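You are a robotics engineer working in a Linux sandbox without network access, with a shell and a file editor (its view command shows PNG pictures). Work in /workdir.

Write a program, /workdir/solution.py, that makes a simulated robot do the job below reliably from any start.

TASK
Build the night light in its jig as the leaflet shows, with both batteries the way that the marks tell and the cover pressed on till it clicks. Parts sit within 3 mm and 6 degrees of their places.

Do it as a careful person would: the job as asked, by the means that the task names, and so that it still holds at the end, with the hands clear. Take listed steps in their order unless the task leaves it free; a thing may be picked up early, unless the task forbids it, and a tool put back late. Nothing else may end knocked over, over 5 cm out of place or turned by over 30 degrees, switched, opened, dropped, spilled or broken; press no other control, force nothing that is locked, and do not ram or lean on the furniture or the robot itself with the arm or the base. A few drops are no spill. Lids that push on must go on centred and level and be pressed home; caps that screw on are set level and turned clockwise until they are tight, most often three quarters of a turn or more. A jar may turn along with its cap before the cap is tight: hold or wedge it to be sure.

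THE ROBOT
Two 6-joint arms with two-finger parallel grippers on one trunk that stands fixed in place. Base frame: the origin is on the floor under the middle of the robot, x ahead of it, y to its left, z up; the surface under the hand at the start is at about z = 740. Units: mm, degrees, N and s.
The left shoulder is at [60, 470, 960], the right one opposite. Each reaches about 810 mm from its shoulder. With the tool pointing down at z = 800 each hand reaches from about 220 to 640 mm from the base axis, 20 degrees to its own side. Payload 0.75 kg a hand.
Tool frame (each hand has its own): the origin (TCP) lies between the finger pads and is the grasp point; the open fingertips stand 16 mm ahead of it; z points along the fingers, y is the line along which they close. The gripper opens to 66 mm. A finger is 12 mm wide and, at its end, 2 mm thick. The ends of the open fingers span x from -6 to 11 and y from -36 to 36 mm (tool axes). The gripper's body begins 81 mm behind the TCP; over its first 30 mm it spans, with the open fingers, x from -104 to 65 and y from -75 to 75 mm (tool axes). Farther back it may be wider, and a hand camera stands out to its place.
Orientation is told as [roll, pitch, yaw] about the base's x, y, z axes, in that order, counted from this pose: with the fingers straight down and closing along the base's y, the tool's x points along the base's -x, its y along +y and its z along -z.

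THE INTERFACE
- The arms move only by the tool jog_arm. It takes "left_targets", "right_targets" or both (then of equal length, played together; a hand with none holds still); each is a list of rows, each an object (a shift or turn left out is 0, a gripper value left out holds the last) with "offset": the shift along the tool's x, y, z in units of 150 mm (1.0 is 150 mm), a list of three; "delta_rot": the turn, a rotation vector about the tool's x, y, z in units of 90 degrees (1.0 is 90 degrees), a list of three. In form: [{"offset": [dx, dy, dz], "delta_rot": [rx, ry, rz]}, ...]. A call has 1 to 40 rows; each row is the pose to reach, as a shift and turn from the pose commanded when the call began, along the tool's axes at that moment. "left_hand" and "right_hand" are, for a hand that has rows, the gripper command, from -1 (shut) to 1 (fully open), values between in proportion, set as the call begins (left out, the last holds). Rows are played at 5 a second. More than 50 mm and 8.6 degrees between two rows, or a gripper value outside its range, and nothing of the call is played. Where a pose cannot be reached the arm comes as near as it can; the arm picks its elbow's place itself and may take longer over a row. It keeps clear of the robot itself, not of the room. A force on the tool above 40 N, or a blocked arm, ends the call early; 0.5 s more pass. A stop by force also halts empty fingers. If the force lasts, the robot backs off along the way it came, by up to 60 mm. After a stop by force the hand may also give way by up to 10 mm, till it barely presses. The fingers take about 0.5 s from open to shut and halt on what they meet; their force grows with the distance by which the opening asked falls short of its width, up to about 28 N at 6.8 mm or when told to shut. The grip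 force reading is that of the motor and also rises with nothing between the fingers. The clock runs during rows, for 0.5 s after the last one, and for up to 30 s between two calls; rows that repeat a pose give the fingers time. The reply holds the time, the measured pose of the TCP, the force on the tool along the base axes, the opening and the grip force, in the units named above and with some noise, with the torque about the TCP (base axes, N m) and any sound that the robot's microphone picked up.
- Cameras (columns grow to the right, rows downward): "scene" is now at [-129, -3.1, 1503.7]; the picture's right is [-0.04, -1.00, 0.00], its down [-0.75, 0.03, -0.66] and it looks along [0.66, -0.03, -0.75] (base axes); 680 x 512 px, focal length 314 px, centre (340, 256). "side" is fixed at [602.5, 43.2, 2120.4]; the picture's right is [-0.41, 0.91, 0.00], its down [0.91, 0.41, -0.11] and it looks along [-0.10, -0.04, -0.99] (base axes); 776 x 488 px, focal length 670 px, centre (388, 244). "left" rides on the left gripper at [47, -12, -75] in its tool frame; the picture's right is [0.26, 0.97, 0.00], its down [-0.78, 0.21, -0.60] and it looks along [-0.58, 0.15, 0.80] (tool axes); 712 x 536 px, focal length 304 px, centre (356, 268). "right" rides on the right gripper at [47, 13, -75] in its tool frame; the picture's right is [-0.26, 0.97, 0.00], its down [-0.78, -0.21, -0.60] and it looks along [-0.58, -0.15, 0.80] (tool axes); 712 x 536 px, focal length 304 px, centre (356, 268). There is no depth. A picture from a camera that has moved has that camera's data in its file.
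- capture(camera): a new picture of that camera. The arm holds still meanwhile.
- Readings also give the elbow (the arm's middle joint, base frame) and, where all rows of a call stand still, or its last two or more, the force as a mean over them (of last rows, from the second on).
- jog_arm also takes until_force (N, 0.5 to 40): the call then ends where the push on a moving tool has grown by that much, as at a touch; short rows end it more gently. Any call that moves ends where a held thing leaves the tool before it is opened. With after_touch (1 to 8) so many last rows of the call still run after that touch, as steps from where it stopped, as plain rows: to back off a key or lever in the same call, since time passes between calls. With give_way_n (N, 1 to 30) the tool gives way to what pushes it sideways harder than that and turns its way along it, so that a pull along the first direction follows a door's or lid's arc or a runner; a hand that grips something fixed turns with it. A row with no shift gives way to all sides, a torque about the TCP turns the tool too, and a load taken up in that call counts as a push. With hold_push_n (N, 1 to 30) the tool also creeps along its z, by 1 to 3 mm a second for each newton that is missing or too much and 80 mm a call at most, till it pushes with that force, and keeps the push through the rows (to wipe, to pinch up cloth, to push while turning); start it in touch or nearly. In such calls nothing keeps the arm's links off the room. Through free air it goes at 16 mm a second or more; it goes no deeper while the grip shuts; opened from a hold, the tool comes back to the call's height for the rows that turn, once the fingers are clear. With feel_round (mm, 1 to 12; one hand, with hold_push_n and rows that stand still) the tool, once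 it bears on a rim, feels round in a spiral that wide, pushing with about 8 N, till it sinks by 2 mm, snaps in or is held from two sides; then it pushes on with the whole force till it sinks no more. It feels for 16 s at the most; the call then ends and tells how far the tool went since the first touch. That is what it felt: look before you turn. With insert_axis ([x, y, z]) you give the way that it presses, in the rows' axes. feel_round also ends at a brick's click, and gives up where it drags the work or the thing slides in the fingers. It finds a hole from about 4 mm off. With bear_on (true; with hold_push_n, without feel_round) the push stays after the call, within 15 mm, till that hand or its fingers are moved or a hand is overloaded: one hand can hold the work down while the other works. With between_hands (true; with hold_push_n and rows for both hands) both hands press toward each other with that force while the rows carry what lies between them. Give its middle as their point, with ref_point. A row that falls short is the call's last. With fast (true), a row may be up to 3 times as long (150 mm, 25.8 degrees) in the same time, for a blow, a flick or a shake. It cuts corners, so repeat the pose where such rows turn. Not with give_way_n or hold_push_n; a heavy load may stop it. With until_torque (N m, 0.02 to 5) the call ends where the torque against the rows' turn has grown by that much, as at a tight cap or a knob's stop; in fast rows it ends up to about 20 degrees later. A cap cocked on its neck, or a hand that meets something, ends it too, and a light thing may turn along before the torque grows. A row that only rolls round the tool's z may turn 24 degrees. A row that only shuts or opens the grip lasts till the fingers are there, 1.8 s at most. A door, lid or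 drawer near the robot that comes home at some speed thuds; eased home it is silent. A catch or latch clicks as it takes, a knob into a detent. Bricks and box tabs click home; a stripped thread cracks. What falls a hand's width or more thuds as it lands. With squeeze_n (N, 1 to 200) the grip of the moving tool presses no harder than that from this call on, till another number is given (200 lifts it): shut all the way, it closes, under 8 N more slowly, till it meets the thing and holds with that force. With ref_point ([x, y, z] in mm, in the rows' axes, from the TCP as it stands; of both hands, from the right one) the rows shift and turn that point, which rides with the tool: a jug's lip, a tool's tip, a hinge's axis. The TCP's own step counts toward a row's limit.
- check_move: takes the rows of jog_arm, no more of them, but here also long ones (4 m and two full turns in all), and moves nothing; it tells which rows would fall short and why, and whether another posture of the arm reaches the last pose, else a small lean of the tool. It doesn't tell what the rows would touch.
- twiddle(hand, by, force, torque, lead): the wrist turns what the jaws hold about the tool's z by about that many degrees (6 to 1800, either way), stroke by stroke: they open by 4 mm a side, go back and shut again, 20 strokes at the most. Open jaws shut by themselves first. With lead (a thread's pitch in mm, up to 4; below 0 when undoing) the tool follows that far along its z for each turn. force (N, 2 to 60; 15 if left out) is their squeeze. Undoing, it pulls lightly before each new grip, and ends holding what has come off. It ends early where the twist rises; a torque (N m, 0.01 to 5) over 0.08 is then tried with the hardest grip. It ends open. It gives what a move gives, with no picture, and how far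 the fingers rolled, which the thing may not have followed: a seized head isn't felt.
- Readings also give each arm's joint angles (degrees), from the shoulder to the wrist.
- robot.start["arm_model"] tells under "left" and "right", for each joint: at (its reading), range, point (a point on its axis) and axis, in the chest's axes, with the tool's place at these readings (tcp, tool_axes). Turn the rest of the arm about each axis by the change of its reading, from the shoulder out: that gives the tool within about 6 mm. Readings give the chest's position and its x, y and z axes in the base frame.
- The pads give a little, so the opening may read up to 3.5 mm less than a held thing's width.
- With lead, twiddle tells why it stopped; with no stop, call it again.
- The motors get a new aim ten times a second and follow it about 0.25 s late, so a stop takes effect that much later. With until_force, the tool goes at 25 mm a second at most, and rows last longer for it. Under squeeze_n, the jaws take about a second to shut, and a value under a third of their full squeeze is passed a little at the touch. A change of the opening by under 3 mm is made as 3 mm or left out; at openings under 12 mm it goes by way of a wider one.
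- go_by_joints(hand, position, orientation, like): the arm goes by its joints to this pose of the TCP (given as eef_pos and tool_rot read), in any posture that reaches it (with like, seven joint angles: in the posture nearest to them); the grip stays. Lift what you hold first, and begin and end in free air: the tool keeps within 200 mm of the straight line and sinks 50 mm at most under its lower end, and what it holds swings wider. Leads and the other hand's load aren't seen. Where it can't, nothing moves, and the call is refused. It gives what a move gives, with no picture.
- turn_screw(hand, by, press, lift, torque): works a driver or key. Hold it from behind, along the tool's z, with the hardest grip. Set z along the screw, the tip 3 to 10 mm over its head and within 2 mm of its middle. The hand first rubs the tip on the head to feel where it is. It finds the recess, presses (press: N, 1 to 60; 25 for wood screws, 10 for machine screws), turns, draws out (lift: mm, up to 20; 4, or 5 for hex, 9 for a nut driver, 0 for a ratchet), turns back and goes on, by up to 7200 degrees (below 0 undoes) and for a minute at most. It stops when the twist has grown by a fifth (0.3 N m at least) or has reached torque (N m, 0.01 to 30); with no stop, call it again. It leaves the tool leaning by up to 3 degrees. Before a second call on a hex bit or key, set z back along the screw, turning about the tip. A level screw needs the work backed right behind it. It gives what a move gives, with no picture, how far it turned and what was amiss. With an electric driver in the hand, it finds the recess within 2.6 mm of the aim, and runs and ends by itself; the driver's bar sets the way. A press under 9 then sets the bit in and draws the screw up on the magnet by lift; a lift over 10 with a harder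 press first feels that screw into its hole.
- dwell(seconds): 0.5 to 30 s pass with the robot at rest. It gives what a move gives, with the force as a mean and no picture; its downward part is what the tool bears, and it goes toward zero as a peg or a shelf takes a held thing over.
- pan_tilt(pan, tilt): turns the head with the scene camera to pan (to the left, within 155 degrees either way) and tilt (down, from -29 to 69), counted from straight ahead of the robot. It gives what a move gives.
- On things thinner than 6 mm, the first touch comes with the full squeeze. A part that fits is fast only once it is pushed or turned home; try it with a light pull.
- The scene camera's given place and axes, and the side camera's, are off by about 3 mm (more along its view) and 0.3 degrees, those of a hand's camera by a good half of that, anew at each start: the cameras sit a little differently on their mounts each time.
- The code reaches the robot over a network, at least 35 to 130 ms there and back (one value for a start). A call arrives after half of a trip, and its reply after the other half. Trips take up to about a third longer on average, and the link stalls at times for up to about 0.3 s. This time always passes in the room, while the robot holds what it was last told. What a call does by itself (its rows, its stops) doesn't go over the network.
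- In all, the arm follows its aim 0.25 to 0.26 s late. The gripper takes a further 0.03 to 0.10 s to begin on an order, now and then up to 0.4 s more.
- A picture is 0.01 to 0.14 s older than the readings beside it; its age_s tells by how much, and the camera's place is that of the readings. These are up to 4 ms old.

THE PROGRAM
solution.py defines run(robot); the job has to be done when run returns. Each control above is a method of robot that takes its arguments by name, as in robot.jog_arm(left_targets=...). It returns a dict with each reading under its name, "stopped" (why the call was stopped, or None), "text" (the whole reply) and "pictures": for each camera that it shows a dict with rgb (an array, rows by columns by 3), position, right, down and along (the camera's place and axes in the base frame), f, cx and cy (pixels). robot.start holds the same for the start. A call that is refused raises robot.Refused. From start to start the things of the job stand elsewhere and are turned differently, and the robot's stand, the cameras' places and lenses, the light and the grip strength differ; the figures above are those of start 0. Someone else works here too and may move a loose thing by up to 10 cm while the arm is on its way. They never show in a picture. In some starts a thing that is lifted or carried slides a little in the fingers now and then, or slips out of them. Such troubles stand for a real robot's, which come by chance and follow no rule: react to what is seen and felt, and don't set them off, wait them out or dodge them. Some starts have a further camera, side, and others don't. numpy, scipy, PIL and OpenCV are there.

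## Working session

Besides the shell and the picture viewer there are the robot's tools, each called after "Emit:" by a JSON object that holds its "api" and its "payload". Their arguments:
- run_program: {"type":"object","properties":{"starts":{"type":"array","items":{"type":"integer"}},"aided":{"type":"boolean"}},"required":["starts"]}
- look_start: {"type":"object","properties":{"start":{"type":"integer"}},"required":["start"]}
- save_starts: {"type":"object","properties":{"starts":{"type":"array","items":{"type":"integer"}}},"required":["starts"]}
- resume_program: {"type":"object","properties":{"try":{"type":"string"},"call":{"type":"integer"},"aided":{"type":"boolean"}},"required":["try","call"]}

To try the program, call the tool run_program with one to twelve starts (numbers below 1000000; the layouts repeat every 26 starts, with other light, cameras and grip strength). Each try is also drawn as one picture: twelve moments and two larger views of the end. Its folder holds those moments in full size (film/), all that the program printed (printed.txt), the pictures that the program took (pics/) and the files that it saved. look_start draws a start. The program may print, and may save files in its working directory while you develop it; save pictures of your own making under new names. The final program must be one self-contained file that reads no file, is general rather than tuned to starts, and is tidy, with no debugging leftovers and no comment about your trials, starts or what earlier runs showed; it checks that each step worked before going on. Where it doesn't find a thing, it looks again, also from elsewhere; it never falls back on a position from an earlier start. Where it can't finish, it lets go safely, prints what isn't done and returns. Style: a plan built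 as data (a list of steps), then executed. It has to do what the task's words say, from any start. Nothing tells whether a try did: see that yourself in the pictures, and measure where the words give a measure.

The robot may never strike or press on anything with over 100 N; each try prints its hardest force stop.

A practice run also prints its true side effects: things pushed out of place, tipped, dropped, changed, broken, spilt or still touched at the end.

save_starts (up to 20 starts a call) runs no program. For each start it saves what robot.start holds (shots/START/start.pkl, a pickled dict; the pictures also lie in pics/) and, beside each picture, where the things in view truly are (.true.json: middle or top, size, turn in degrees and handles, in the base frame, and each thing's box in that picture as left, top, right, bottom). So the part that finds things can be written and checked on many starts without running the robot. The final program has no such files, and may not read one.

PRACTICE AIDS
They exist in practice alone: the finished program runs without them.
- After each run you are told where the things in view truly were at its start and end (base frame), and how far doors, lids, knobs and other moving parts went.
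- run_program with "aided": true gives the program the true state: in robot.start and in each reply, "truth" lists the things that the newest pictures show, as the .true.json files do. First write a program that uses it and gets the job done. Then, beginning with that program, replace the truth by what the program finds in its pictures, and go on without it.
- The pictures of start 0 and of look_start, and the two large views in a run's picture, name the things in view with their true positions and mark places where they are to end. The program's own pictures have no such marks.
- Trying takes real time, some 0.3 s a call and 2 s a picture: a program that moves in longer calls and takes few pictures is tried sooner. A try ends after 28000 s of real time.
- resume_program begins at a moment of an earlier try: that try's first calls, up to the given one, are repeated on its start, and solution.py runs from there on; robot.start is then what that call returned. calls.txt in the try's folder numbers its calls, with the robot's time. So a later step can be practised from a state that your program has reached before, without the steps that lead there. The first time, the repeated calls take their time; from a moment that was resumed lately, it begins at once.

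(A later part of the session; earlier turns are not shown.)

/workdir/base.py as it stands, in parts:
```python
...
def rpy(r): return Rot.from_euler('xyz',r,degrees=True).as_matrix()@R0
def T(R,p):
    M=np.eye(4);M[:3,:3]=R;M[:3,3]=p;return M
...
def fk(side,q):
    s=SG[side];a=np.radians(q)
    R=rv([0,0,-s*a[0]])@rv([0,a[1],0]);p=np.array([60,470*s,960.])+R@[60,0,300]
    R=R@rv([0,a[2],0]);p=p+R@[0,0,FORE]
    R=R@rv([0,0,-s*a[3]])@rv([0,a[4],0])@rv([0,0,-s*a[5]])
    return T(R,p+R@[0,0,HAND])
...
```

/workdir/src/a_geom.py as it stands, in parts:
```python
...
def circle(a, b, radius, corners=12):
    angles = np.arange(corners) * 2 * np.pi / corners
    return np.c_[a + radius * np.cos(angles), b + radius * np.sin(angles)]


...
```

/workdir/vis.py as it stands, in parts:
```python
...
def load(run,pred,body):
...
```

```bash
cd /workdir && cat > an4.py <<'EOF'
import pickle,numpy as np,base,cv2
from scipy.spatial.transform import Rotation as Rot
def fine(h,o):
    q=np.delete(o[h+'_joint angles'],2);M=base.T(base.rpy(o[h+'_tool_rot']),o[h+'_eef_pos'])
    def tw(q):
        F=base.fk(h,q);return np.r_[(F[:3,3]-M[:3,3])/.1,Rot.from_matrix(F[:3,:3]@M[:3,:3].T).as_rotvec(degrees=True)/.04]
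    e=tw(q);J=np.array([(tw(q+d*.01)-e)/.01 for d in np.eye(6)]).T
    return q-np.linalg.solve(J.T@J+np.eye(6)/.03**2,J.T@e)
if __name__=='__main__':
  np.set_printoptions(precision=2,suppress=True,linewidth=200)
  im=np.full((800,1800,3),255,np.uint8)
  for r,run in enumerate(('006_start0','006_start9')):
    L=[e for e in pickle.load(open(f'runs/{run}/log.pkl','rb')) if e['kind']=='move' and 'q' in e]
    q0=L[0]['q']
    for e in L:
        q=fine('right',e['o'])
        if r==0 or e['tag'] in('dwell','big','hold'): print(r,e['tag'].ljust(6),e['o']['t'],e['q']-q0,q-q0,np.array(e['o']['right_eef_pos']),e['o']['right_ft_force'])
    C=np.array([e['q']-q0 for e in L]);Q=np.array([fine('right',e['o'])-q0 for e in L])
    for j in range(6):
        s=140/max(np.abs(C[:,j]).max(),np.abs(Q[:,j]).max())
        P=np.c_[150+300*j+C[:,j]*s,200+400*r-Q[:,j]*s].astype(np.int32)
        cv2.line(im,(10+300*j,340+400*r),(290+300*j,60+400*r),(200,200,200))
        cv2.polylines(im,[P[:44]],False,(255,0,0));cv2.polylines(im,[P[43:]],False,(0,0,255))
        for p in P: cv2.circle(im,tuple(p),2,(0,0,0),-1)
  cv2.imwrite('v/m.png',im)
EOF
python an4.py
```

```text
0 dwell  9.5 [0. 0. 0. 0. 0. 0.] [-0.5   0.35  0.55 -1.45  0.25 -0.25] [531.1 -49.1 840.2] [-11.6, -8.0, 2.4]
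0 dwell  13.1 [0. 0. 0. 0. 0. 0.] [-0.5   0.44  0.36 -1.47  0.26 -0.16] [531.6 -48.9 840.4] [-9.2, -6.8, 2.3]
0 dwell  23.7 [0. 0. 0. 0. 0. 0.] [-0.43  0.58  0.18 -1.38  0.17 -0.15] [531.8 -47.8 840.1] [-6.1, -4.7, 1.3]
0 s1     24.7 [ 0.09  0.2  -0.23  0.2   0.2   0.2 ] [-0.42  0.6   0.18 -1.38  0.17 -0.06] [531.7 -47.7 839.9] [-10.6, -7.7, 1.5]
0 s2     25.6 [ 0.17  0.4  -0.45  0.4   0.4   0.4 ] [-0.3   0.67  0.14 -1.35  0.34  0.05] [530.3 -46.7 839.3] [-7.6, -5.7, 2.2]
0 s3     26.6 [ 0.26  0.6  -0.67  0.6   0.6   0.6 ] [-0.21  1.08 -0.24 -0.88  0.75  0.55] [528.6 -44.8 837.8] [-8.7, -5.6, 1.9]
0 s4     27.4 [ 0.35  0.8  -0.9   0.8   0.8   0.8 ] [-0.17  1.34 -0.53 -0.87  0.98  0.93] [528.  -44.3 836.7] [-12.8, -7.4, 1.5]
0 s5     28.4 [ 0.44  1.   -1.12  1.    1.    1.  ] [-0.03  1.55 -0.66 -0.47  1.12  0.96] [526.4 -42.2 835.8] [-12.2, -7.7, 1.7]
0 s6     29.2 [ 0.52  1.2  -1.35  1.2   1.2   1.2 ] [ 0.1   1.72 -0.95 -0.45  1.26  1.05] [525.6 -40.8 835.7] [-10.9, -6.6, 2.3]
0 s7     30.0 [ 0.61  1.4  -1.58  1.4   1.4   1.4 ] [ 0.12  1.99 -1.24  0.04  1.55  1.04] [524.9 -39.3 835.2] [-13.3, -8.6, 1.5]
0 s8     30.9 [ 0.7  1.6 -1.8  1.6  1.6  1.6] [ 0.19  2.25 -1.75  0.04  1.98  1.54] [524.3 -38.2 835.4] [-13.5, -9.1, 2.1]
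0 s7     31.9 [ 0.61  1.4  -1.58  1.4   1.4   1.4 ] [ 0.2   2.4  -2.01  0.03  1.58  1.66] [526.2 -37.3 835.4] [1.1, -1.3, 1.8]
0 s6     32.7 [ 0.52  1.2  -1.35  1.2   1.2   1.2 ] [ 0.21  2.41 -2.01  0.03  1.57  1.66] [526.2 -37.3 835.3] [3.4, 2.4, 0.9]
0 s5     33.5 [ 0.44  1.   -1.12  1.    1.    1.  ] [ 0.2   2.39 -1.52 -0.47  1.15  1.55] [526.2 -39.3 831.8] [7.7, 6.1, -0.8]
0 s4     34.3 [ 0.35  0.8  -0.9   0.8   0.8   0.8 ] [ 0.19  2.4  -0.83 -0.57  0.55  1.34] [525.8 -40.9 827.6] [11.5, 7.6, -2.5]
0 s3     35.3 [ 0.26  0.6  -0.67  0.6   0.6   0.6 ] [ 0.19  2.41 -0.81 -0.69  0.67  1.33] [525.4 -41.3 827.2] [0.7, 1.8, -2.0]
0 s2     36.1 [ 0.17  0.4  -0.45  0.4   0.4   0.4 ] [ 0.19  2.36 -0.31 -0.69  0.17  0.75] [525.2 -42.2 825. ] [14.3, 10.0, -3.7]
0 s1     36.9 [ 0.09  0.2  -0.23  0.2   0.2   0.2 ] [ 0.18  2.32 -0.16 -0.85  0.05  0.45] [525.3 -42.8 824.2] [14.8, 10.2, -4.2]
0 s0     37.8 [0. 0. 0. 0. 0. 0.] [ 0.05  2.29 -0.14 -1.17  0.18  0.43] [526.1 -44.6 823.8] [4.6, 3.5, -5.3]
0 s-1    38.8 [-0.09 -0.2   0.23 -0.2  -0.2  -0.2 ] [-0.01  2.07 -0.16 -1.65 -0.26  0.45] [528.9 -45.5 825.7] [13.7, 8.8, -4.0]
0 s-2    39.6 [-0.17 -0.4   0.45 -0.4  -0.4  -0.4 ] [-0.09  1.99 -0.12 -1.79 -0.03  0.34] [528.7 -46.7 825.9] [10.4, 7.8, -5.1]
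0 s-3    40.4 [-0.26 -0.6   0.67 -0.6  -0.6  -0.6 ] [-0.16  1.79  0.07 -2.06 -0.42 -0.05] [530.4 -47.7 826.7] [13.6, 10.0, -4.7]
0 s-4    41.3 [-0.35 -0.8   0.9  -0.8  -0.8  -0.8 ] [-0.39  1.76  0.05 -2.08 -0.24 -0.07] [531.7 -49.8 827.1] [10.5, 7.4, -4.8]
0 s-5    42.2 [-0.44 -1.    1.12 -1.   -1.   -1.  ] [-0.42  1.39  0.37 -2.37 -0.57 -0.47] [532.6 -50.8 828.7] [13.4, 9.0, -4.3]
0 s-6    43.2 [-0.52 -1.2   1.35 -1.2  -1.2  -1.2 ] [-0.67  1.34  0.49 -2.37 -0.61 -0.75] [534.1 -53.1 828.7] [14.1, 9.1, -4.9]
0 s-7    44.3 [-0.61 -1.4   1.58 -1.4  -1.4  -1.4 ] [-0.69  1.15  0.65 -2.57 -0.86 -0.95] [535.1 -53.6 829.5] [14.3, 7.9, -4.5]
0 s-8    45.1 [-0.7 -1.6  1.8 -1.6 -1.6 -1.6] [-0.71  0.68  1.38 -2.67 -1.33 -1.35] [535.  -55.  830.3] [13.5, 9.1, -3.8]
0 s-7    46.0 [-0.61 -1.4   1.58 -1.4  -1.4  -1.4 ] [-0.73  0.65  1.43 -2.67 -1.36 -1.36] [535.2 -55.1 830.4] [10.6, 5.3, -3.0]
0 s-6    46.8 [-0.52 -1.2   1.35 -1.2  -1.2  -1.2 ] [-0.73  0.64  1.36 -2.67 -0.74 -1.25] [533.3 -55.4 830.6] [-2.1, -1.2, -3.0]
0 s-5    47.7 [-0.44 -1.    1.12 -1.   -1.   -1.  ] [-0.73  0.63  1.17 -2.67 -0.71 -1.15] [533.9 -55.  831.9] [1.0, 0.7, -1.6]
0 s-4    48.5 [-0.35 -0.8   0.9  -0.8  -0.8  -0.8 ] [-0.72  0.62  1.1  -2.29 -0.82 -0.66] [534.3 -53.8 833. ] [1.4, 0.0, -1.9]
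0 s-3    49.4 [-0.26 -0.6   0.67 -0.6  -0.6  -0.6 ] [-0.71  0.61  1.08 -2.28 -0.75 -0.66] [534.1 -53.7 833.2] [-1.7, -1.5, -1.3]
0 s-2    50.3 [-0.17 -0.4   0.45 -0.4  -0.4  -0.4 ] [-0.66  0.58  0.89 -2.27 -0.31 -0.35] [533.  -53.  834.6] [-7.7, -5.1, 0.3]
0 s-1    51.1 [-0.09 -0.2   0.23 -0.2  -0.2  -0.2 ] [-0.62  0.58  0.66 -1.46 -0.24 -0.35] [532.9 -50.4 837.3] [-10.6, -6.1, 1.4]
0 s0     51.9 [0. 0. 0. 0. 0. 0.] [-0.46  0.61  0.38 -1.46 -0.13 -0.16] [532.3 -48.4 838.6] [-5.3, -4.1, 1.2]
0 s1     52.9 [ 0.09  0.2  -0.23  0.2   0.2   0.2 ] [-0.42  0.96 -0.32 -1.49  0.46  0.45] [532.  -47.4 838.7] [-11.7, -8.6, 1.2]
0 s2     53.7 [ 0.17  0.4  -0.45  0.4   0.4   0.4 ] [-0.38  1.1  -0.34 -0.87  0.45  0.45] [531.2 -45.7 838.3] [-9.8, -5.8, 1.4]
0 s3     54.5 [ 0.26  0.6  -0.67  0.6   0.6   0.6 ] [-0.3   1.13 -0.37 -0.85  0.46  0.44] [530.6 -45.  838.3] [-9.9, -6.8, 2.1]
0 s4     55.3 [ 0.35  0.8  -0.9   0.8   0.8   0.8 ] [-0.16  1.24 -0.35 -0.87  0.66  0.74] [528.6 -44.2 836.9] [-11.9, -8.1, 2.4]
0 s5     56.3 [ 0.44  1.   -1.12  1.    1.    1.  ] [-0.12  1.48 -0.53 -0.38  0.85  0.75] [527.6 -42.8 836.1] [-11.6, -7.5, 3.1]
0 s6     57.1 [ 0.52  1.2  -1.35  1.2   1.2   1.2 ] [ 0.04  1.85 -1.18 -0.37  1.35  1.34] [526.5 -40.6 835.8] [-12.0, -8.5, 2.5]
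0 s7     57.9 [ 0.61  1.4  -1.58  1.4   1.4   1.4 ] [ 0.17  2.05 -1.43 -0.37  1.58  1.64] [525.2 -39.5 835.1] [-11.8, -8.9, 1.6]
0 s8     58.7 [ 0.7  1.6 -1.8  1.6  1.6  1.6] [ 0.23  2.14 -1.64  0.05  1.79  1.85] [524.3 -37.8 836. ] [-9.8, -6.5, 2.3]
0 dwell  62.5 [ 0.7  1.6 -1.8  1.6  1.6  1.6] [ 0.23  2.31 -1.72  0.23  1.87  1.83] [524.  -37.5 834.9] [-10.6, -6.5, 2.0]
0 fine   63.3 [ 0.72  1.64 -1.84  1.64  1.64  1.64] [ 0.23  2.33 -1.75  0.23  1.87  1.83] [524.  -37.4 834.9] [-9.4, -6.5, 1.5]
0 fine   64.1 [ 0.73  1.68 -1.89  1.68  1.68  1.68] [ 0.24  2.34 -1.76  0.24  1.86  1.83] [524.  -37.3 834.8] [-9.2, -6.3, 0.9]
0 fine   64.9 [ 0.75  1.72 -1.94  1.72  1.72  1.72] [ 0.26  2.35 -1.76  0.23  1.85  1.83] [524.  -37.2 834.8] [-8.4, -6.0, 2.2]
0 fine   65.8 [ 0.77  1.76 -1.98  1.76  1.76  1.76] [ 0.28  2.4  -1.82  0.31  1.68  1.82] [524.4 -36.6 834.8] [-2.3, -3.0, 1.4]
0 fine   66.6 [ 0.79  1.8  -2.03  1.8   1.8   1.8 ] [ 0.32  2.4  -1.82  0.32  1.68  1.83] [524.1 -36.3 834.7] [-7.7, -5.4, 2.3]
0 fine   67.4 [ 0.8   1.84 -2.07  1.84  1.84  1.84] [ 0.36  2.39 -1.82  0.32  1.67  1.84] [523.8 -36.  834.8] [-6.5, -4.4, 1.7]
0 fine   68.2 [ 0.82  1.88 -2.12  1.88  1.88  1.88] [ 0.39  2.49 -1.83  0.32  1.97  2.02] [522.4 -36.  833.7] [-12.2, -8.4, 1.1]
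0 fine   69.0 [ 0.84  1.92 -2.16  1.92  1.92  1.92] [ 0.4   2.48 -1.83  0.32  1.94  2.03] [522.4 -35.9 833.8] [-12.9, -7.5, 1.7]
0 big    70.2 [-0.23 -0.53  0.6  -0.53 -0.53 -0.53] [-0.27  1.78  0.18 -1.67 -0.44 -0.07] [530.6 -48.1 826.8] [15.3, 9.8, -3.8]
0 big    71.3 [ 0.23  0.53 -0.6   0.53  0.53  0.53] [-0.19  1.74 -0.12 -1.09  0.37  0.44] [528.  -46.  829.7] [-8.1, -5.2, -0.7]
0 big    72.5 [-0.47 -1.07  1.2  -1.07 -1.07 -1.07] [-0.32  1.34  0.54 -2.59 -0.85 -0.38] [532.5 -50.6 828.2] [14.7, 9.4, -4.7]
0 big    73.6 [ 0.47  1.07 -1.2   1.07  1.07  1.07] [ 0.11  1.65 -0.95 -0.7   0.97  1.22] [526.9 -40.9 836.2] [-12.1, -8.6, 2.0]
0 big    74.8 [-0.93 -2.13  2.4  -2.13 -2.13 -2.13] [-1.02  0.41  1.49 -3.37 -1.74 -1.14] [539.2 -58.8 831.6] [13.5, 8.4, -3.4]
0 big    75.9 [ 0.93  2.13 -2.4   2.13  2.13  2.13] [ 0.78  2.87 -2.45  0.23  2.44  2.24] [519.6 -32.4 833. ] [-13.3, -8.2, 2.1]
0 big    77.1 [0. 0. 0. 0. 0. 0.] [-0.08  2.56 -0.86 -1.44  0.46  0.94] [528.5 -45.  824.6] [14.3, 9.2, -4.1]
0 hold   79.8 [0. 0. 0. 0. 0. 0.] [-0.08  2.4  -0.53 -1.46  0.15  0.82] [528.5 -45.5 824.4] [14.7, 9.2, -4.4]
0 hold   82.4 [0. 0. 0. 0. 0. 0.] [-0.08  2.33 -0.47 -1.45  0.15  0.82] [528.5 -45.5 824.9] [12.5, 7.5, -3.6]
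0 hold   85.1 [0. 0. 0. 0. 0. 0.] [-0.09  2.27 -0.44 -1.44  0.16  0.76] [528.5 -45.6 825.3] [10.4, 7.6, -4.3]
0 hold   87.7 [0. 0. 0. 0. 0. 0.] [-0.09  2.18 -0.35 -1.45  0.12  0.76] [528.5 -45.7 825.8] [8.8, 6.1, -2.7]
0 hold   90.3 [0. 0. 0. 0. 0. 0.] [-0.09  2.13 -0.32 -1.46  0.1   0.74] [528.5 -45.8 826.3] [9.4, 5.7, -4.5]
1 dwell  7.7 [0. 0. 0. 0. 0. 0.] [-0.12 -0.32  0.79  0.53  0.18 -0.46] [527.4 -41.6 849.6] [-12.7, -8.7, 0.8]
1 dwell  11.4 [0. 0. 0. 0. 0. 0.] [-0.13 -0.25  0.66  0.62  0.15 -0.46] [527.9 -41.2 849.8] [-10.7, -7.7, 1.7]
1 dwell  22.0 [0. 0. 0. 0. 0. 0.] [-0.08 -0.14  0.46  0.64  0.15 -0.47] [528.1 -40.4 849.9] [-5.9, -4.2, 0.3]
1 dwell  61.5 [ 0.7  1.6 -1.8  1.6  1.6  1.6] [ 0.53  1.66 -1.64  2.12  1.75  1.34] [521.6 -30.3 845.1] [-10.7, -7.9, 1.1]
1 big    69.4 [-0.23 -0.53  0.6  -0.53 -0.53 -0.53] [-0.06  1.19 -0.03  0.35 -0.24 -0.45] [529.  -40.8 838. ] [16.6, 9.9, -4.3]
1 big    70.6 [ 0.23  0.53 -0.6   0.53  0.53  0.53] [ 0.01  1.19 -0.03  1.01  0.45 -0.07] [525.7 -39.3 838.8] [-5.1, -4.1, -1.1]
1 big    71.8 [-0.47 -1.07  1.2  -1.07 -1.07 -1.07] [-0.17  0.95 -0.05 -0.47 -0.13 -0.46] [530.5 -43.3 839.3] [14.9, 10.4, -3.3]
1 big    73.0 [ 0.47  1.07 -1.2   1.07  1.07  1.07] [ 0.41  1.25 -1.35  1.44  1.45  0.94] [523.7 -32.8 846.6] [-13.0, -8.4, 0.7]
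1 big    74.2 [-0.93 -2.13  2.4  -2.13 -2.13 -2.13] [-0.68 -0.21  1.38 -1.18 -1.72 -2.06] [536.8 -50.2 842.7] [14.6, 8.8, -3.8]
1 big    75.3 [ 0.93  2.13 -2.4   2.13  2.13  2.13] [ 1.12  2.1  -2.14  2.25  2.24  1.95] [516.5 -24.9 843.4] [-13.8, -9.2, 1.6]
1 big    76.5 [0. 0. 0. 0. 0. 0.] [ 0.36  1.76 -0.84  0.44  0.46  0.64] [525.4 -36.5 836.5] [14.8, 10.6, -3.7]
1 hold   79.3 [0. 0. 0. 0. 0. 0.] [ 0.33  1.6  -0.65  0.43  0.45  0.42] [525.3 -36.9 837.1] [12.9, 8.3, -3.8]
1 hold   81.9 [0. 0. 0. 0. 0. 0.] [ 0.33  1.55 -0.61  0.42  0.39  0.43] [525.3 -37.1 837.5] [12.4, 7.6, -3.5]
1 hold   84.5 [0. 0. 0. 0. 0. 0.] [ 0.33  1.47 -0.53  0.42  0.37  0.43] [525.3 -37.1 837.9] [10.8, 6.7, -2.7]
1 hold   87.2 [0. 0. 0. 0. 0. 0.] [ 0.31  1.41 -0.5   0.44  0.38  0.36] [525.4 -37.2 838.3] [9.4, 6.8, -3.6]
1 hold   89.8 [0. 0. 0. 0. 0. 0.] [ 0.29  1.34 -0.44  0.43  0.36  0.36] [525.5 -37.5 838.8] [6.0, 4.4, -3.6]
```

View /workdir/v/m.png

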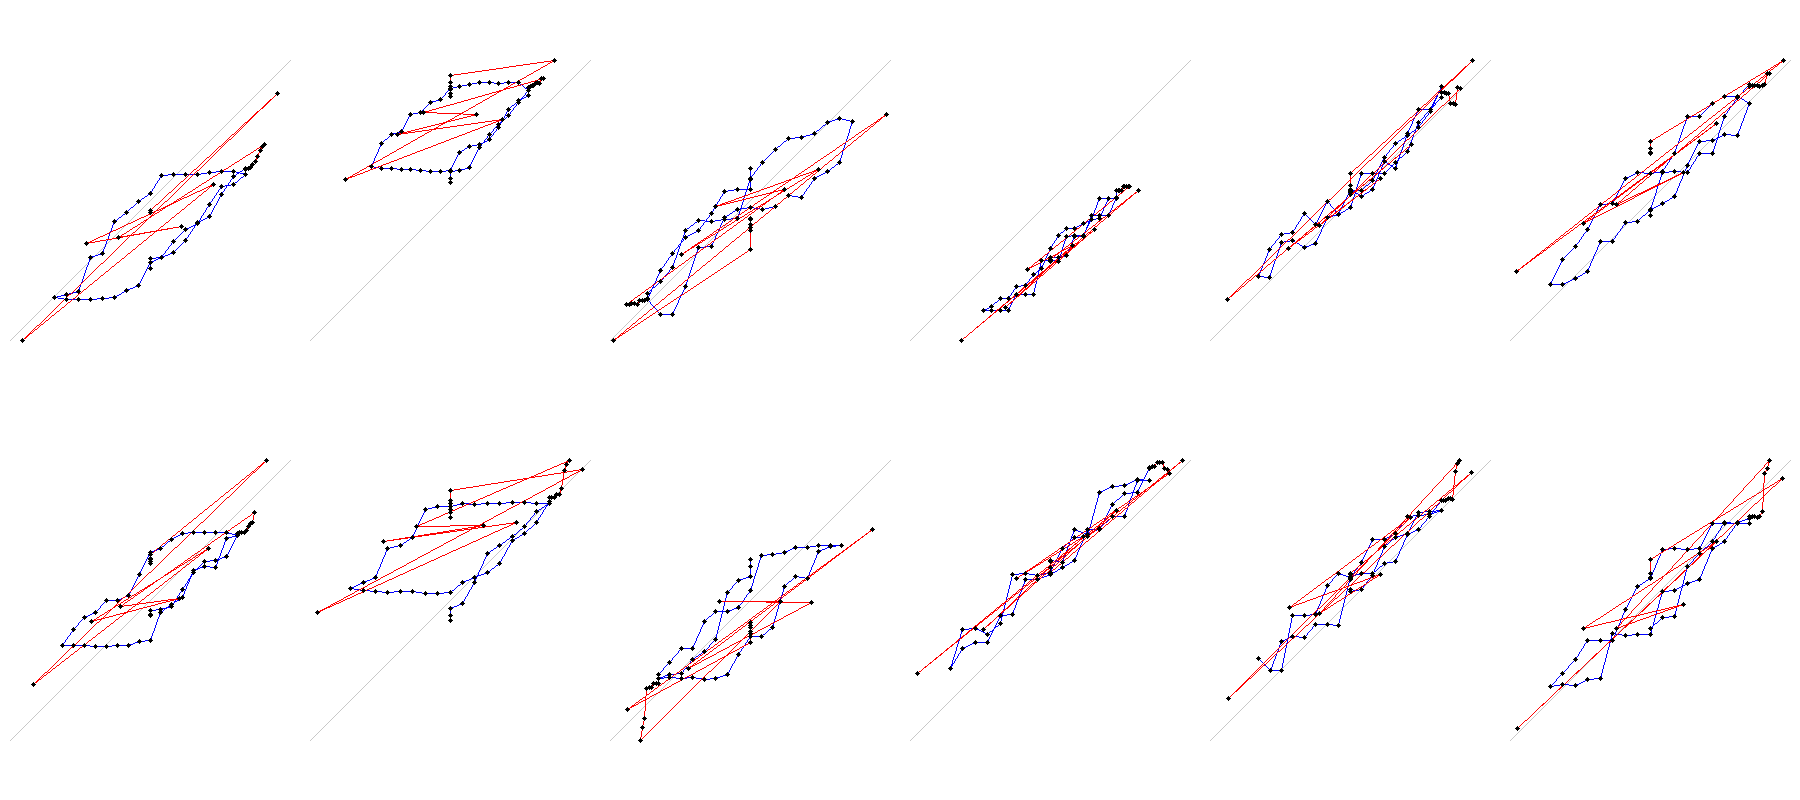

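```bash
cd /workdir && cat > an5.py <<'EOF'
from an4 import *
np.set_printoptions(precision=2,suppress=True,linewidth=200)
def jac(h,q):
    F=base.fk(h,q)
    return np.array([np.r_[(G[:3,3]-F[:3,3])/1000,Rot.from_matrix(G[:3,:3]@F[:3,:3].T).as_rotvec()]/np.radians(.01) for G in(base.fk(h,q+d*.01) for d in np.eye(6))]).T
for r,run in enumerate(('006_start0','006_start9')):
    L=[e for e in pickle.load(open(f'runs/{run}/log.pkl','rb')) if e['kind']=='move' and 'q' in e]
    C=np.array([e['q'] for e in L]);Q=np.array([fine('right',e['o']) for e in L])
    tau=np.array([jac('right',q).T@np.r_[e['o']['right_ft_force'],e['o']['right_torque']] for q,e in zip(Q,L)])
    res=[]
    for j in range(6):
        A=np.c_[tau[:,j],np.ones(len(L))];c=np.linalg.lstsq(A,(Q-C)[:,j],rcond=None)[0];res.append((Q-C)[:,j]-A@c);print(j,c,res[-1].std(),np.abs(tau[:,j]).max())
    res=np.array(res).T
    if r==0:
      for e,t,x,q in zip(L,tau,res,Q):
        F=base.fk('right',e['q']);J=jac('right',q)
        print(e['tag'].ljust(6),t,x,(J@np.radians(x))*[1000,1000,1000,57,57,57],F[:3,3])
EOF
python an5.py; head -c 1500 runs/006_start0/calls.txt; sed -n 12,16p runs/006_start0/calls.txt
```

```text
0 [-0.14 -0.28] 0.12472680317704883 2.221717216815529
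1 [0.43 1.08] 0.7541306098074364 2.4856391102979356
2 [ 0.15 -0.09] 0.2565529963286327 3.3907431505686727
3 [ 0.34 -1.41] 0.1448954495035278 0.5959434531277537
4 [-0.02  0.13] 0.19416109720511732 3.129132792526472
5 [2.52 0.25] 0.1936179263719347 0.19822198849078432
dwell  [ 1.27  0.24  2.81 -0.47  2.6  -0.13] [-0.04 -0.83  0.22  0.12  0.17 -0.17] [ 0.27  0.21  7.82  0.38 -0.42  0.15] [530. -40. 850.]
dwell  [ 0.8  -0.05  2.12 -0.43  2.04 -0.13] [-0.11 -0.62  0.14  0.08  0.17 -0.08] [ 0.76 -0.47  5.98  0.28 -0.29  0.03] [530. -40. 850.]
dwell  [ 0.44  0.08  1.46 -0.33  1.33 -0.11] [-0.09 -0.53  0.06  0.14  0.06 -0.14] [ 1.07 -0.01  5.66  0.35 -0.36  0.01] [530. -40. 850.]
s1     [ 0.97  0.54  2.7  -0.55  2.27 -0.18] [-0.09 -0.91  0.1   0.02 -0.11 -0.06] [ 2.31  0.14  9.46  0.47 -0.8  -0.12] [529.02 -38.67 849.45]
s2     [ 0.68 -0.19  1.68 -0.35  1.72 -0.13] [-0.1  -0.72  0.44 -0.22 -0.16 -0.28] [ 1.1  -1.44  4.94  0.02 -0.64  0.09] [528.04 -37.34 848.91]
s3     [ 1.2   0.12  2.   -0.22  1.95 -0.07] [-0.03 -0.65  0.23  0.01  0.05 -0.12] [ 0.33 -0.07  5.66  0.22 -0.38  0.09] [527.05 -36.01 848.37]
s4     [ 2.05  0.81  3.15 -0.36  2.7  -0.11] [ 0.04 -0.89 -0.   -0.13  0.11  0.15] [ 1.07  0.98  9.41  0.34 -0.64  0.03] [526.06 -34.69 847.84]
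s5     [ 1.67  0.67  3.01 -0.47  2.57 -0.11] [ 0.04 -0.82  0.11  0.1   0.05 -0.02] [ 0.53  1.23  8.36  0.45 -0.51  0.05] [525.06 -33.37 847.3 ]
s6     [ 1.8   0.19  2.47 -0.33  2.45 -0.16] [ 0.1  -0.64  0.13 -0.12 -0.02 -0.01] [ 0.07  1.01  5.99  0.18 -0.51  0.14] [524.05 -32.06 846.77]
s7     [ 1.76  0.96  3.39 -0.54  2.82 -0.11] [ 0.03 -0.9  -0.08  0.24  0.07 -0.34] [ 1.33  1.92 10.65  0.71 -0.85  0.26] [523.04 -30.75 846.25]
s8     [ 1.64  0.62  3.26 -0.44  2.88 -0.09] [-0.01 -0.7  -0.34  0.    0.31 -0.09] [ 1.54  1.35  9.55  0.49 -0.7   0.25] [522.02 -29.45 845.72]
s7     [-1.13 -1.05 -0.57  0.09 -0.14  0.13] [-0.28  0.37 -0.26  0.01  0.04 -0.31] [ 2.24 -2.11 -2.5  -0.05 -0.07 -0.02] [523.04 -30.75 846.25]
s6     [-0.44 -1.02 -1.29  0.36 -0.77  0.13] [-0.1   0.57 -0.38  0.12  0.22 -0.11] [ 0.24 -0.48 -3.83 -0.06  0.32  0.09] [524.05 -32.06 846.77]
s5     [-0.46 -0.61 -2.06  0.37 -1.61  0.06] [-0.02  0.58  0.   -0.18 -0.02  0.14] [-0.77 -1.24 -6.61 -0.45  0.46 -0.08] [525.06 -33.37 847.3 ]
s4     [-1.44 -0.15 -2.58  0.43 -2.37  0.14] [-0.08  0.58  0.55 -0.1  -0.44 -0.07] [-1.09 -2.62 -9.66 -0.59  0.52 -0.25] [526.06 -34.69 847.84]
s3     [ 0.4   1.03  0.28  0.12 -0.23  0.13] [ 0.26  0.28 -0.09  0.08 -0.06  0.15] [-2.02  2.22 -2.36 -0.03  0.24  0.08] [527.05 -36.01 848.37]
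s2     [-1.53  0.07 -3.15  0.43 -3.01  0.13] [ 0.08  0.85  0.7   0.18 -0.42 -0.23] [ -3.66  -1.45 -12.91  -0.59   0.92  -0.06] [528.04 -37.34 848.91]
s1     [-1.6   0.27 -3.16  0.42 -3.08  0.1 ] [ 0.16  0.93  0.63  0.22 -0.35 -0.25] [ -4.4   -0.76 -13.31  -0.58   0.99   0.07] [529.02 -38.67 849.45]
s0     [-0.43  2.49  0.28 -0.15 -0.97  0.09] [ 0.27  0.14 -0.08  0.29  0.02 -0.05] [-2.24  2.87 -0.49  0.2   0.18  0.22] [530. -40. 850.]
s-1    [-1.68  0.37 -2.81  0.29 -2.81  0.06] [ 0.13  1.03  0.12 -0.14 -0.25  0.25] [ -2.51  -0.67 -12.05  -0.67   0.85  -0.17] [530.97 -41.34 850.55]
s-2    [-0.86  1.5  -1.57  0.22 -2.18  0.15] [ 0.25  0.67 -0.24 -0.05  0.19  0.1 ] [-2.84  1.54 -5.98 -0.31  0.54  0.3 ] [531.94 -42.68 851.1 ]
s-3    [-1.08  0.78 -2.69  0.43 -2.81  0.13] [ 0.24  0.97 -0.11 -0.19 -0.01 -0.03] [ -3.08   0.61 -10.26  -0.61   0.6    0.32] [532.9  -44.03 851.65]
s-4    [-1.08  1.25 -1.73  0.22 -2.29  0.14] [ 0.09  0.94 -0.5   0.06  0.38  0.12] [-1.88  0.67 -7.28 -0.27  0.76  0.19] [533.86 -45.38 852.21]
s-5    [-1.41  0.73 -2.56  0.32 -2.68  0.15] [ 0.11  1.   -0.28 -0.07  0.24 -0.11] [-2.43  0.04 -9.42 -0.5   0.69  0.36] [534.8  -46.74 852.77]
s-6    [-1.64  0.9  -2.64  0.29 -2.91  0.13] [-0.09  1.07 -0.37  0.14  0.4  -0.13] [-1.45 -1.07 -9.36 -0.35  0.89  0.2 ] [535.75 -48.09 853.33]
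s-7    [-2.22  0.79 -2.6   0.15 -2.82  0.11] [-0.1   1.13 -0.44  0.19  0.34 -0.08] [-1.04 -0.9  -9.51 -0.29  0.89  0.1 ] [536.69 -49.46 853.9 ]
s-8    [-1.33  0.33 -2.89  0.36 -2.78  0.1 ] [ 0.09  1.06  0.1   0.22  0.07 -0.26] [ -3.46  -0.37 -11.79  -0.46   0.99   0.26] [537.62 -50.83 854.47]
s-7    [-1.89  0.45 -1.96  0.06 -2.06  0.09] [-0.09  0.78  0.24  0.12 -0.14 -0.43] [-1.36 -1.91 -9.58 -0.41  0.55  0.13] [536.69 -49.46 853.9 ]
s-6    [ 0.34  2.07  1.57 -0.38  0.48 -0.09] [ 0.13 -0.13 -0.13  0.07  0.34 -0.09] [-1.33  1.44  2.16  0.11  0.02  0.37] [535.75 -48.09 853.33]
s-5    [ 0.03  0.86  0.25 -0.1  -0.08 -0.06] [-0.01  0.18  0.1  -0.23  0.15 -0.24] [-1.07 -1.11 -3.02 -0.37  0.1   0.36] [534.8  -46.74 852.77]
s-4    [-0.51  1.12  0.44 -0.36 -0.13 -0.04] [-0.16 -0.15  0.23  0.05 -0.16 -0.  ] [ 1.04 -1.5   0.34  0.03 -0.03 -0.26] [533.86 -45.38 852.21]
s-3    [ 0.1   1.11  1.05 -0.36  0.48 -0.1 ] [-0.16 -0.35  0.35 -0.15 -0.27 -0.06] [ 1.49 -1.88  1.61 -0.05 -0.33 -0.22] [532.9  -44.03 851.65]
s-2    [ 0.91  0.87  2.19 -0.49  1.63 -0.18] [-0.08 -0.48  0.21 -0.3  -0.    0.26] [ 0.91 -1.27  3.45 -0.09 -0.22 -0.19] [531.94 -42.68 851.1 ]
s-1    [ 1.55  0.58  2.61 -0.38  2.17 -0.07] [-0.04 -0.56  0.14  0.28 -0.13 -0.24] [ 1.04  0.64  5.74  0.47 -0.46 -0.03] [530.97 -41.34 850.55]
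s0     [ 0.45  0.09  1.32 -0.22  1.26 -0.09] [-0.11 -0.51  0.27  0.03 -0.24 -0.18] [ 1.52 -0.81  4.1   0.2  -0.48 -0.13] [530. -40. 850.]
s1     [ 0.93  0.9   3.15 -0.54  2.5  -0.09] [-0.1  -0.71 -0.47 -0.09  0.18  0.23] [ 3.25  0.75 10.34  0.51 -0.76 -0.14] [529.02 -38.67 849.45]
s2     [ 1.38  0.49  2.37 -0.3   2.01 -0.01] [-0.09 -0.59 -0.14  0.24 -0.04 -0.18] [ 2.2   0.86  7.75  0.59 -0.63 -0.05] [528.04 -37.34 848.91]
s3     [ 1.05  0.14  2.3  -0.31  2.13 -0.05] [-0.14 -0.61  0.06  0.07 -0.23 -0.29] [ 2.63 -0.26  6.56  0.41 -0.78 -0.08] [527.05 -36.01 848.37]
s4     [ 1.31  0.13  2.68 -0.42  2.45 -0.14] [-0.05 -0.7   0.24 -0.12 -0.22  0.03] [ 1.57 -0.29  6.06  0.2  -0.59 -0.17] [526.06 -34.69 847.84]
s5     [ 1.48 -0.29  2.36 -0.34  2.4  -0.11] [-0.07 -0.48  0.33  0.14 -0.23 -0.23] [ 0.86 -0.37  3.53  0.25 -0.37 -0.09] [525.06 -33.37 847.3 ]
s6     [ 1.22  0.13  2.71 -0.37  2.52 -0.1 ] [-0.04 -0.49 -0.13 -0.03  0.07  0.14] [ 1.47  0.48  6.07  0.29 -0.4  -0.09] [524.05 -32.06 846.77]
s7     [ 0.95  0.76  3.07 -0.54  2.54 -0.07] [-0.03 -0.76 -0.22 -0.18  0.1   0.16] [ 2.2   0.73  9.24  0.36 -0.73 -0.03] [523.04 -30.75 846.25]
s8     [ 1.22  0.    2.13 -0.29  2.08 -0.04] [-0.02 -0.54 -0.06 -0.04  0.1   0.1 ] [ 1.02  0.45  6.14  0.26 -0.38 -0.02] [522.02 -29.45 845.72]
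dwell  [ 1.57  0.27  2.4  -0.31  2.23 -0.05] [ 0.02 -0.49 -0.18  0.14  0.18  0.11] [ 0.68  1.38  6.67  0.43 -0.29  0.01] [522.02 -29.45 845.72]
fine   [ 1.04  0.44  2.29 -0.38  1.99 -0.05] [-0.06 -0.58 -0.15  0.14  0.14  0.07] [ 1.52  0.75  7.41  0.47 -0.39 -0.07] [521.82 -29.19 845.62]
fine   [ 1.13  0.87  2.52 -0.45  2.07 -0.06] [-0.06 -0.79 -0.15  0.12  0.09  0.05] [ 2.05  1.    9.7   0.58 -0.62 -0.08] [521.62 -28.93 845.51]
fine   [ 0.96 -0.04  1.87 -0.3   1.91 -0.08] [-0.08 -0.44 -0.01  0.02  0.04  0.07] [ 1.34 -0.1   4.89  0.25 -0.3  -0.12] [521.41 -28.67 845.41]
fine   [-0.32 -0.33  0.51 -0.21  0.65 -0.02] [-0.25 -0.3   0.18  0.03 -0.2  -0.14] [ 2.43 -1.84  2.4   0.15 -0.32 -0.28] [521.21 -28.41 845.3 ]
fine   [ 0.9  -0.31  1.51 -0.19  1.66 -0.09] [-0.06 -0.35  0.08 -0.   -0.22  0.01] [ 1.6  -0.14  3.39  0.19 -0.39 -0.21] [521.   -28.15 845.2 ]
fine   [ 0.86 -0.09  1.37 -0.17  1.44 -0.07] [-0.04 -0.49  0.15 -0.05 -0.27 -0.06] [ 1.66 -0.04  4.5   0.21 -0.56 -0.15] [520.8  -27.89 845.1 ]
fine   [ 1.43  1.08  3.24 -0.59  2.59 -0.11] [ 0.05 -0.94 -0.1   0.06  0.01  0.18] [ 1.64  1.88 10.89  0.59 -0.71 -0.1 ] [520.59 -27.63 844.99]
fine   [ 2.17  0.69  3.03 -0.37  2.68 -0.13] [ 0.14 -0.82 -0.03 -0.07 -0.05  0.19] [ 0.75  2.09  8.97  0.41 -0.66 -0.01] [520.39 -27.37 844.89]
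big    [-1.9   0.08 -3.3   0.46 -3.13  0.17] [-0.02  1.2   0.16  0.12 -0.11 -0.21] [ -2.55  -1.69 -13.77  -0.61   0.99   0.04] [532.58 -43.58 851.47]
big    [ 1.12  1.58  2.62 -0.6   1.75 -0.2 ] [ 0.01 -0.55  0.19 -0.01 -0.26  0.16] [ 1.14  0.46  4.95  0.24 -0.41 -0.27] [527.38 -36.45 848.55]
big    [-1.74  0.74 -2.84  0.22 -2.97  0.08] [ 0.19  1.   -0.15 -0.18  0.02  0.23] [ -2.72   0.29 -10.33  -0.6    0.78   0.08] [535.12 -47.19 852.96]
big    [ 1.24  0.47  2.94 -0.55  2.56 -0.15] [ 0.1  -0.71 -0.09 -0.18 -0.18  0.28] [ 1.6   1.57  8.01  0.32 -0.71 -0.17] [524.72 -32.93 847.13]
big    [-1.58  0.17 -2.91  0.35 -2.73  0.12] [-0.02  1.39 -0.38  0.06  0.2   0.44] [ -1.71  -0.92 -12.86  -0.52   1.3   -0.28] [540.08 -54.49 856.  ]
big    [ 2.17  0.62  3.13 -0.47  2.88 -0.18] [ 0.42 -0.61 -0.42 -0.33  0.24  0.3 ] [-1.11  4.24  8.52  0.23 -0.67  0.44] [519.29 -26.   844.34]
big    [-1.81  0.37 -2.89  0.33 -2.94  0.13] [-0.04  1.32 -0.34 -0.14  0.26  0.37] [ -1.81  -1.7  -12.7   -0.71   1.17  -0.13] [530. -40. 850.]
hold   [-1.96  0.49 -2.91  0.31 -3.01  0.12] [-0.06  1.1  -0.   -0.16 -0.05  0.27] [ -1.48  -2.23 -12.26  -0.71   0.97  -0.25] [530. -40. 850.]
hold   [-1.86  0.4  -2.44  0.27 -2.54  0.16] [-0.05  1.08 -0.02 -0.14 -0.04  0.16] [ -1.47  -2.01 -11.84  -0.67   0.88  -0.15] [530. -40. 850.]
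hold   [-0.92  1.05 -1.77  0.25 -2.15  0.13] [ 0.07  0.74 -0.08 -0.11 -0.02  0.17] [-1.51 -0.45 -7.79 -0.44  0.58 -0.04] [530. -40. 850.]
hold   [-0.94  0.29 -1.82  0.25 -1.86  0.09] [ 0.06  0.97  0.02 -0.12 -0.05  0.28] [ -2.18  -1.01 -10.85  -0.62   0.9   -0.15] [530. -40. 850.]
hold   [-1.39  1.44 -1.21  0.04 -1.87  0.14] [ 0.    0.43 -0.05 -0.06 -0.07  0.13] [-0.38 -0.49 -4.42 -0.24  0.31 -0.12] [530. -40. 850.]
0 [-0.15  0.07] 0.12335762506237685 2.491907066521784
1 [0.23 0.52] 0.7396628701592547 2.1515109913528967
2 [ 0.18 -0.27] 0.2938696288756031 3.840577895749385
3 [0.23 0.54] 0.17306738201961377 0.7391194051421085
4 [-0.06  0.29] 0.19522108498407212 3.333426432909966
5 [2.39 0.  ] 0.1941224606251659 0.18290714921770196
1 5.7 s jog_arm
2 5.8 s capture
3 5.9 s capture
4 7.7 s jog_arm
5 7.8 s capture
6 9.5 s dwell
7 13.1 s dwell
8 23.7 s dwell
9 23.8 s capture
10 24.7 s jog_arm
11 25.6 s jog_arm
12 26.6 s jog_arm
13 27.4 s jog_arm
14 27.5 s capture
15 28.4 s jog_arm
16 29.2 s jog_arm
17 30.0 s jog_arm
18 30.9 s jog_arm
19 31.0 s capture
20 31.9 s jog_arm
21 32.7 s jog_arm
22 33.5 s jog_arm
23 34.3 s jog_arm
24 34.4 s capture
25 35.3 s jog_arm
26 36.1 s jog_arm
27 36.9 s jog_arm
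28 37.8 s jog_arm
29 38.0 s capture
30 38.8 s jog_arm
31 39.6 s jog_arm
32 40.4 s jog_arm
33 41.3 s jog_arm
34 41.4 s capture
35 42.2 s jog_arm
36 43.2 s jog_arm
37 44.3 s jog_arm
38 45.1 s jog_arm
39 45.2 s capture
40 46.0 s jog_arm
41 46.8 s jog_arm
42 47.7 s jog_arm
43 48.5 s jog_arm
44 48.6 s capture
45 49.4 s jog_arm
46 50.3 s jog_arm
47 51.1 s jog_arm
48 51.9 s jog_arm
49 52.0 s capture
50 52.9 s jog_arm
51 53.7 s jog_arm
52 54.5 s jog_arm
53 55.3 s jog_arm
54 55.4 s capture
55 56.3 s jog_arm
56 57.1 s jog_arm
57 57.9 s jog_arm
58 58.7 s jog_arm
59 58.9 s capture
60 62.5 s dwell
61 63.3 s jog_arm
62 64.1 s jog_arm
63 64.9 s jog_arm
64 65.8 s jog_arm
65 66.6 s jog_arm
66 67.4 s jog_arm
67 68.2 s jog_arm
68 69.0 s jog_arm
69 69.2 s capture
70 70.2 s jog_arm
71 70.3 s capture
72 71.3 s jog_arm
73 71.4 s capture
74 72.5 s jog_arm
75 72.6 s capture
76 73.6 s jog_arm
77 73.7 s capture
78 74.8 s jog_arm
79 74.9 s capture
80 75.9 s jog_arm
81 76.0 s capture
82 77.1 s jog_arm
83 77.2 s capture
84 79.8 s jog_arm
85 82.4 s j12 26.6 s jog_arm
13 27.4 s jog_arm
14 27.5 s capture
15 28.4 s jog_arm
16 29.2 s jog_arm
```

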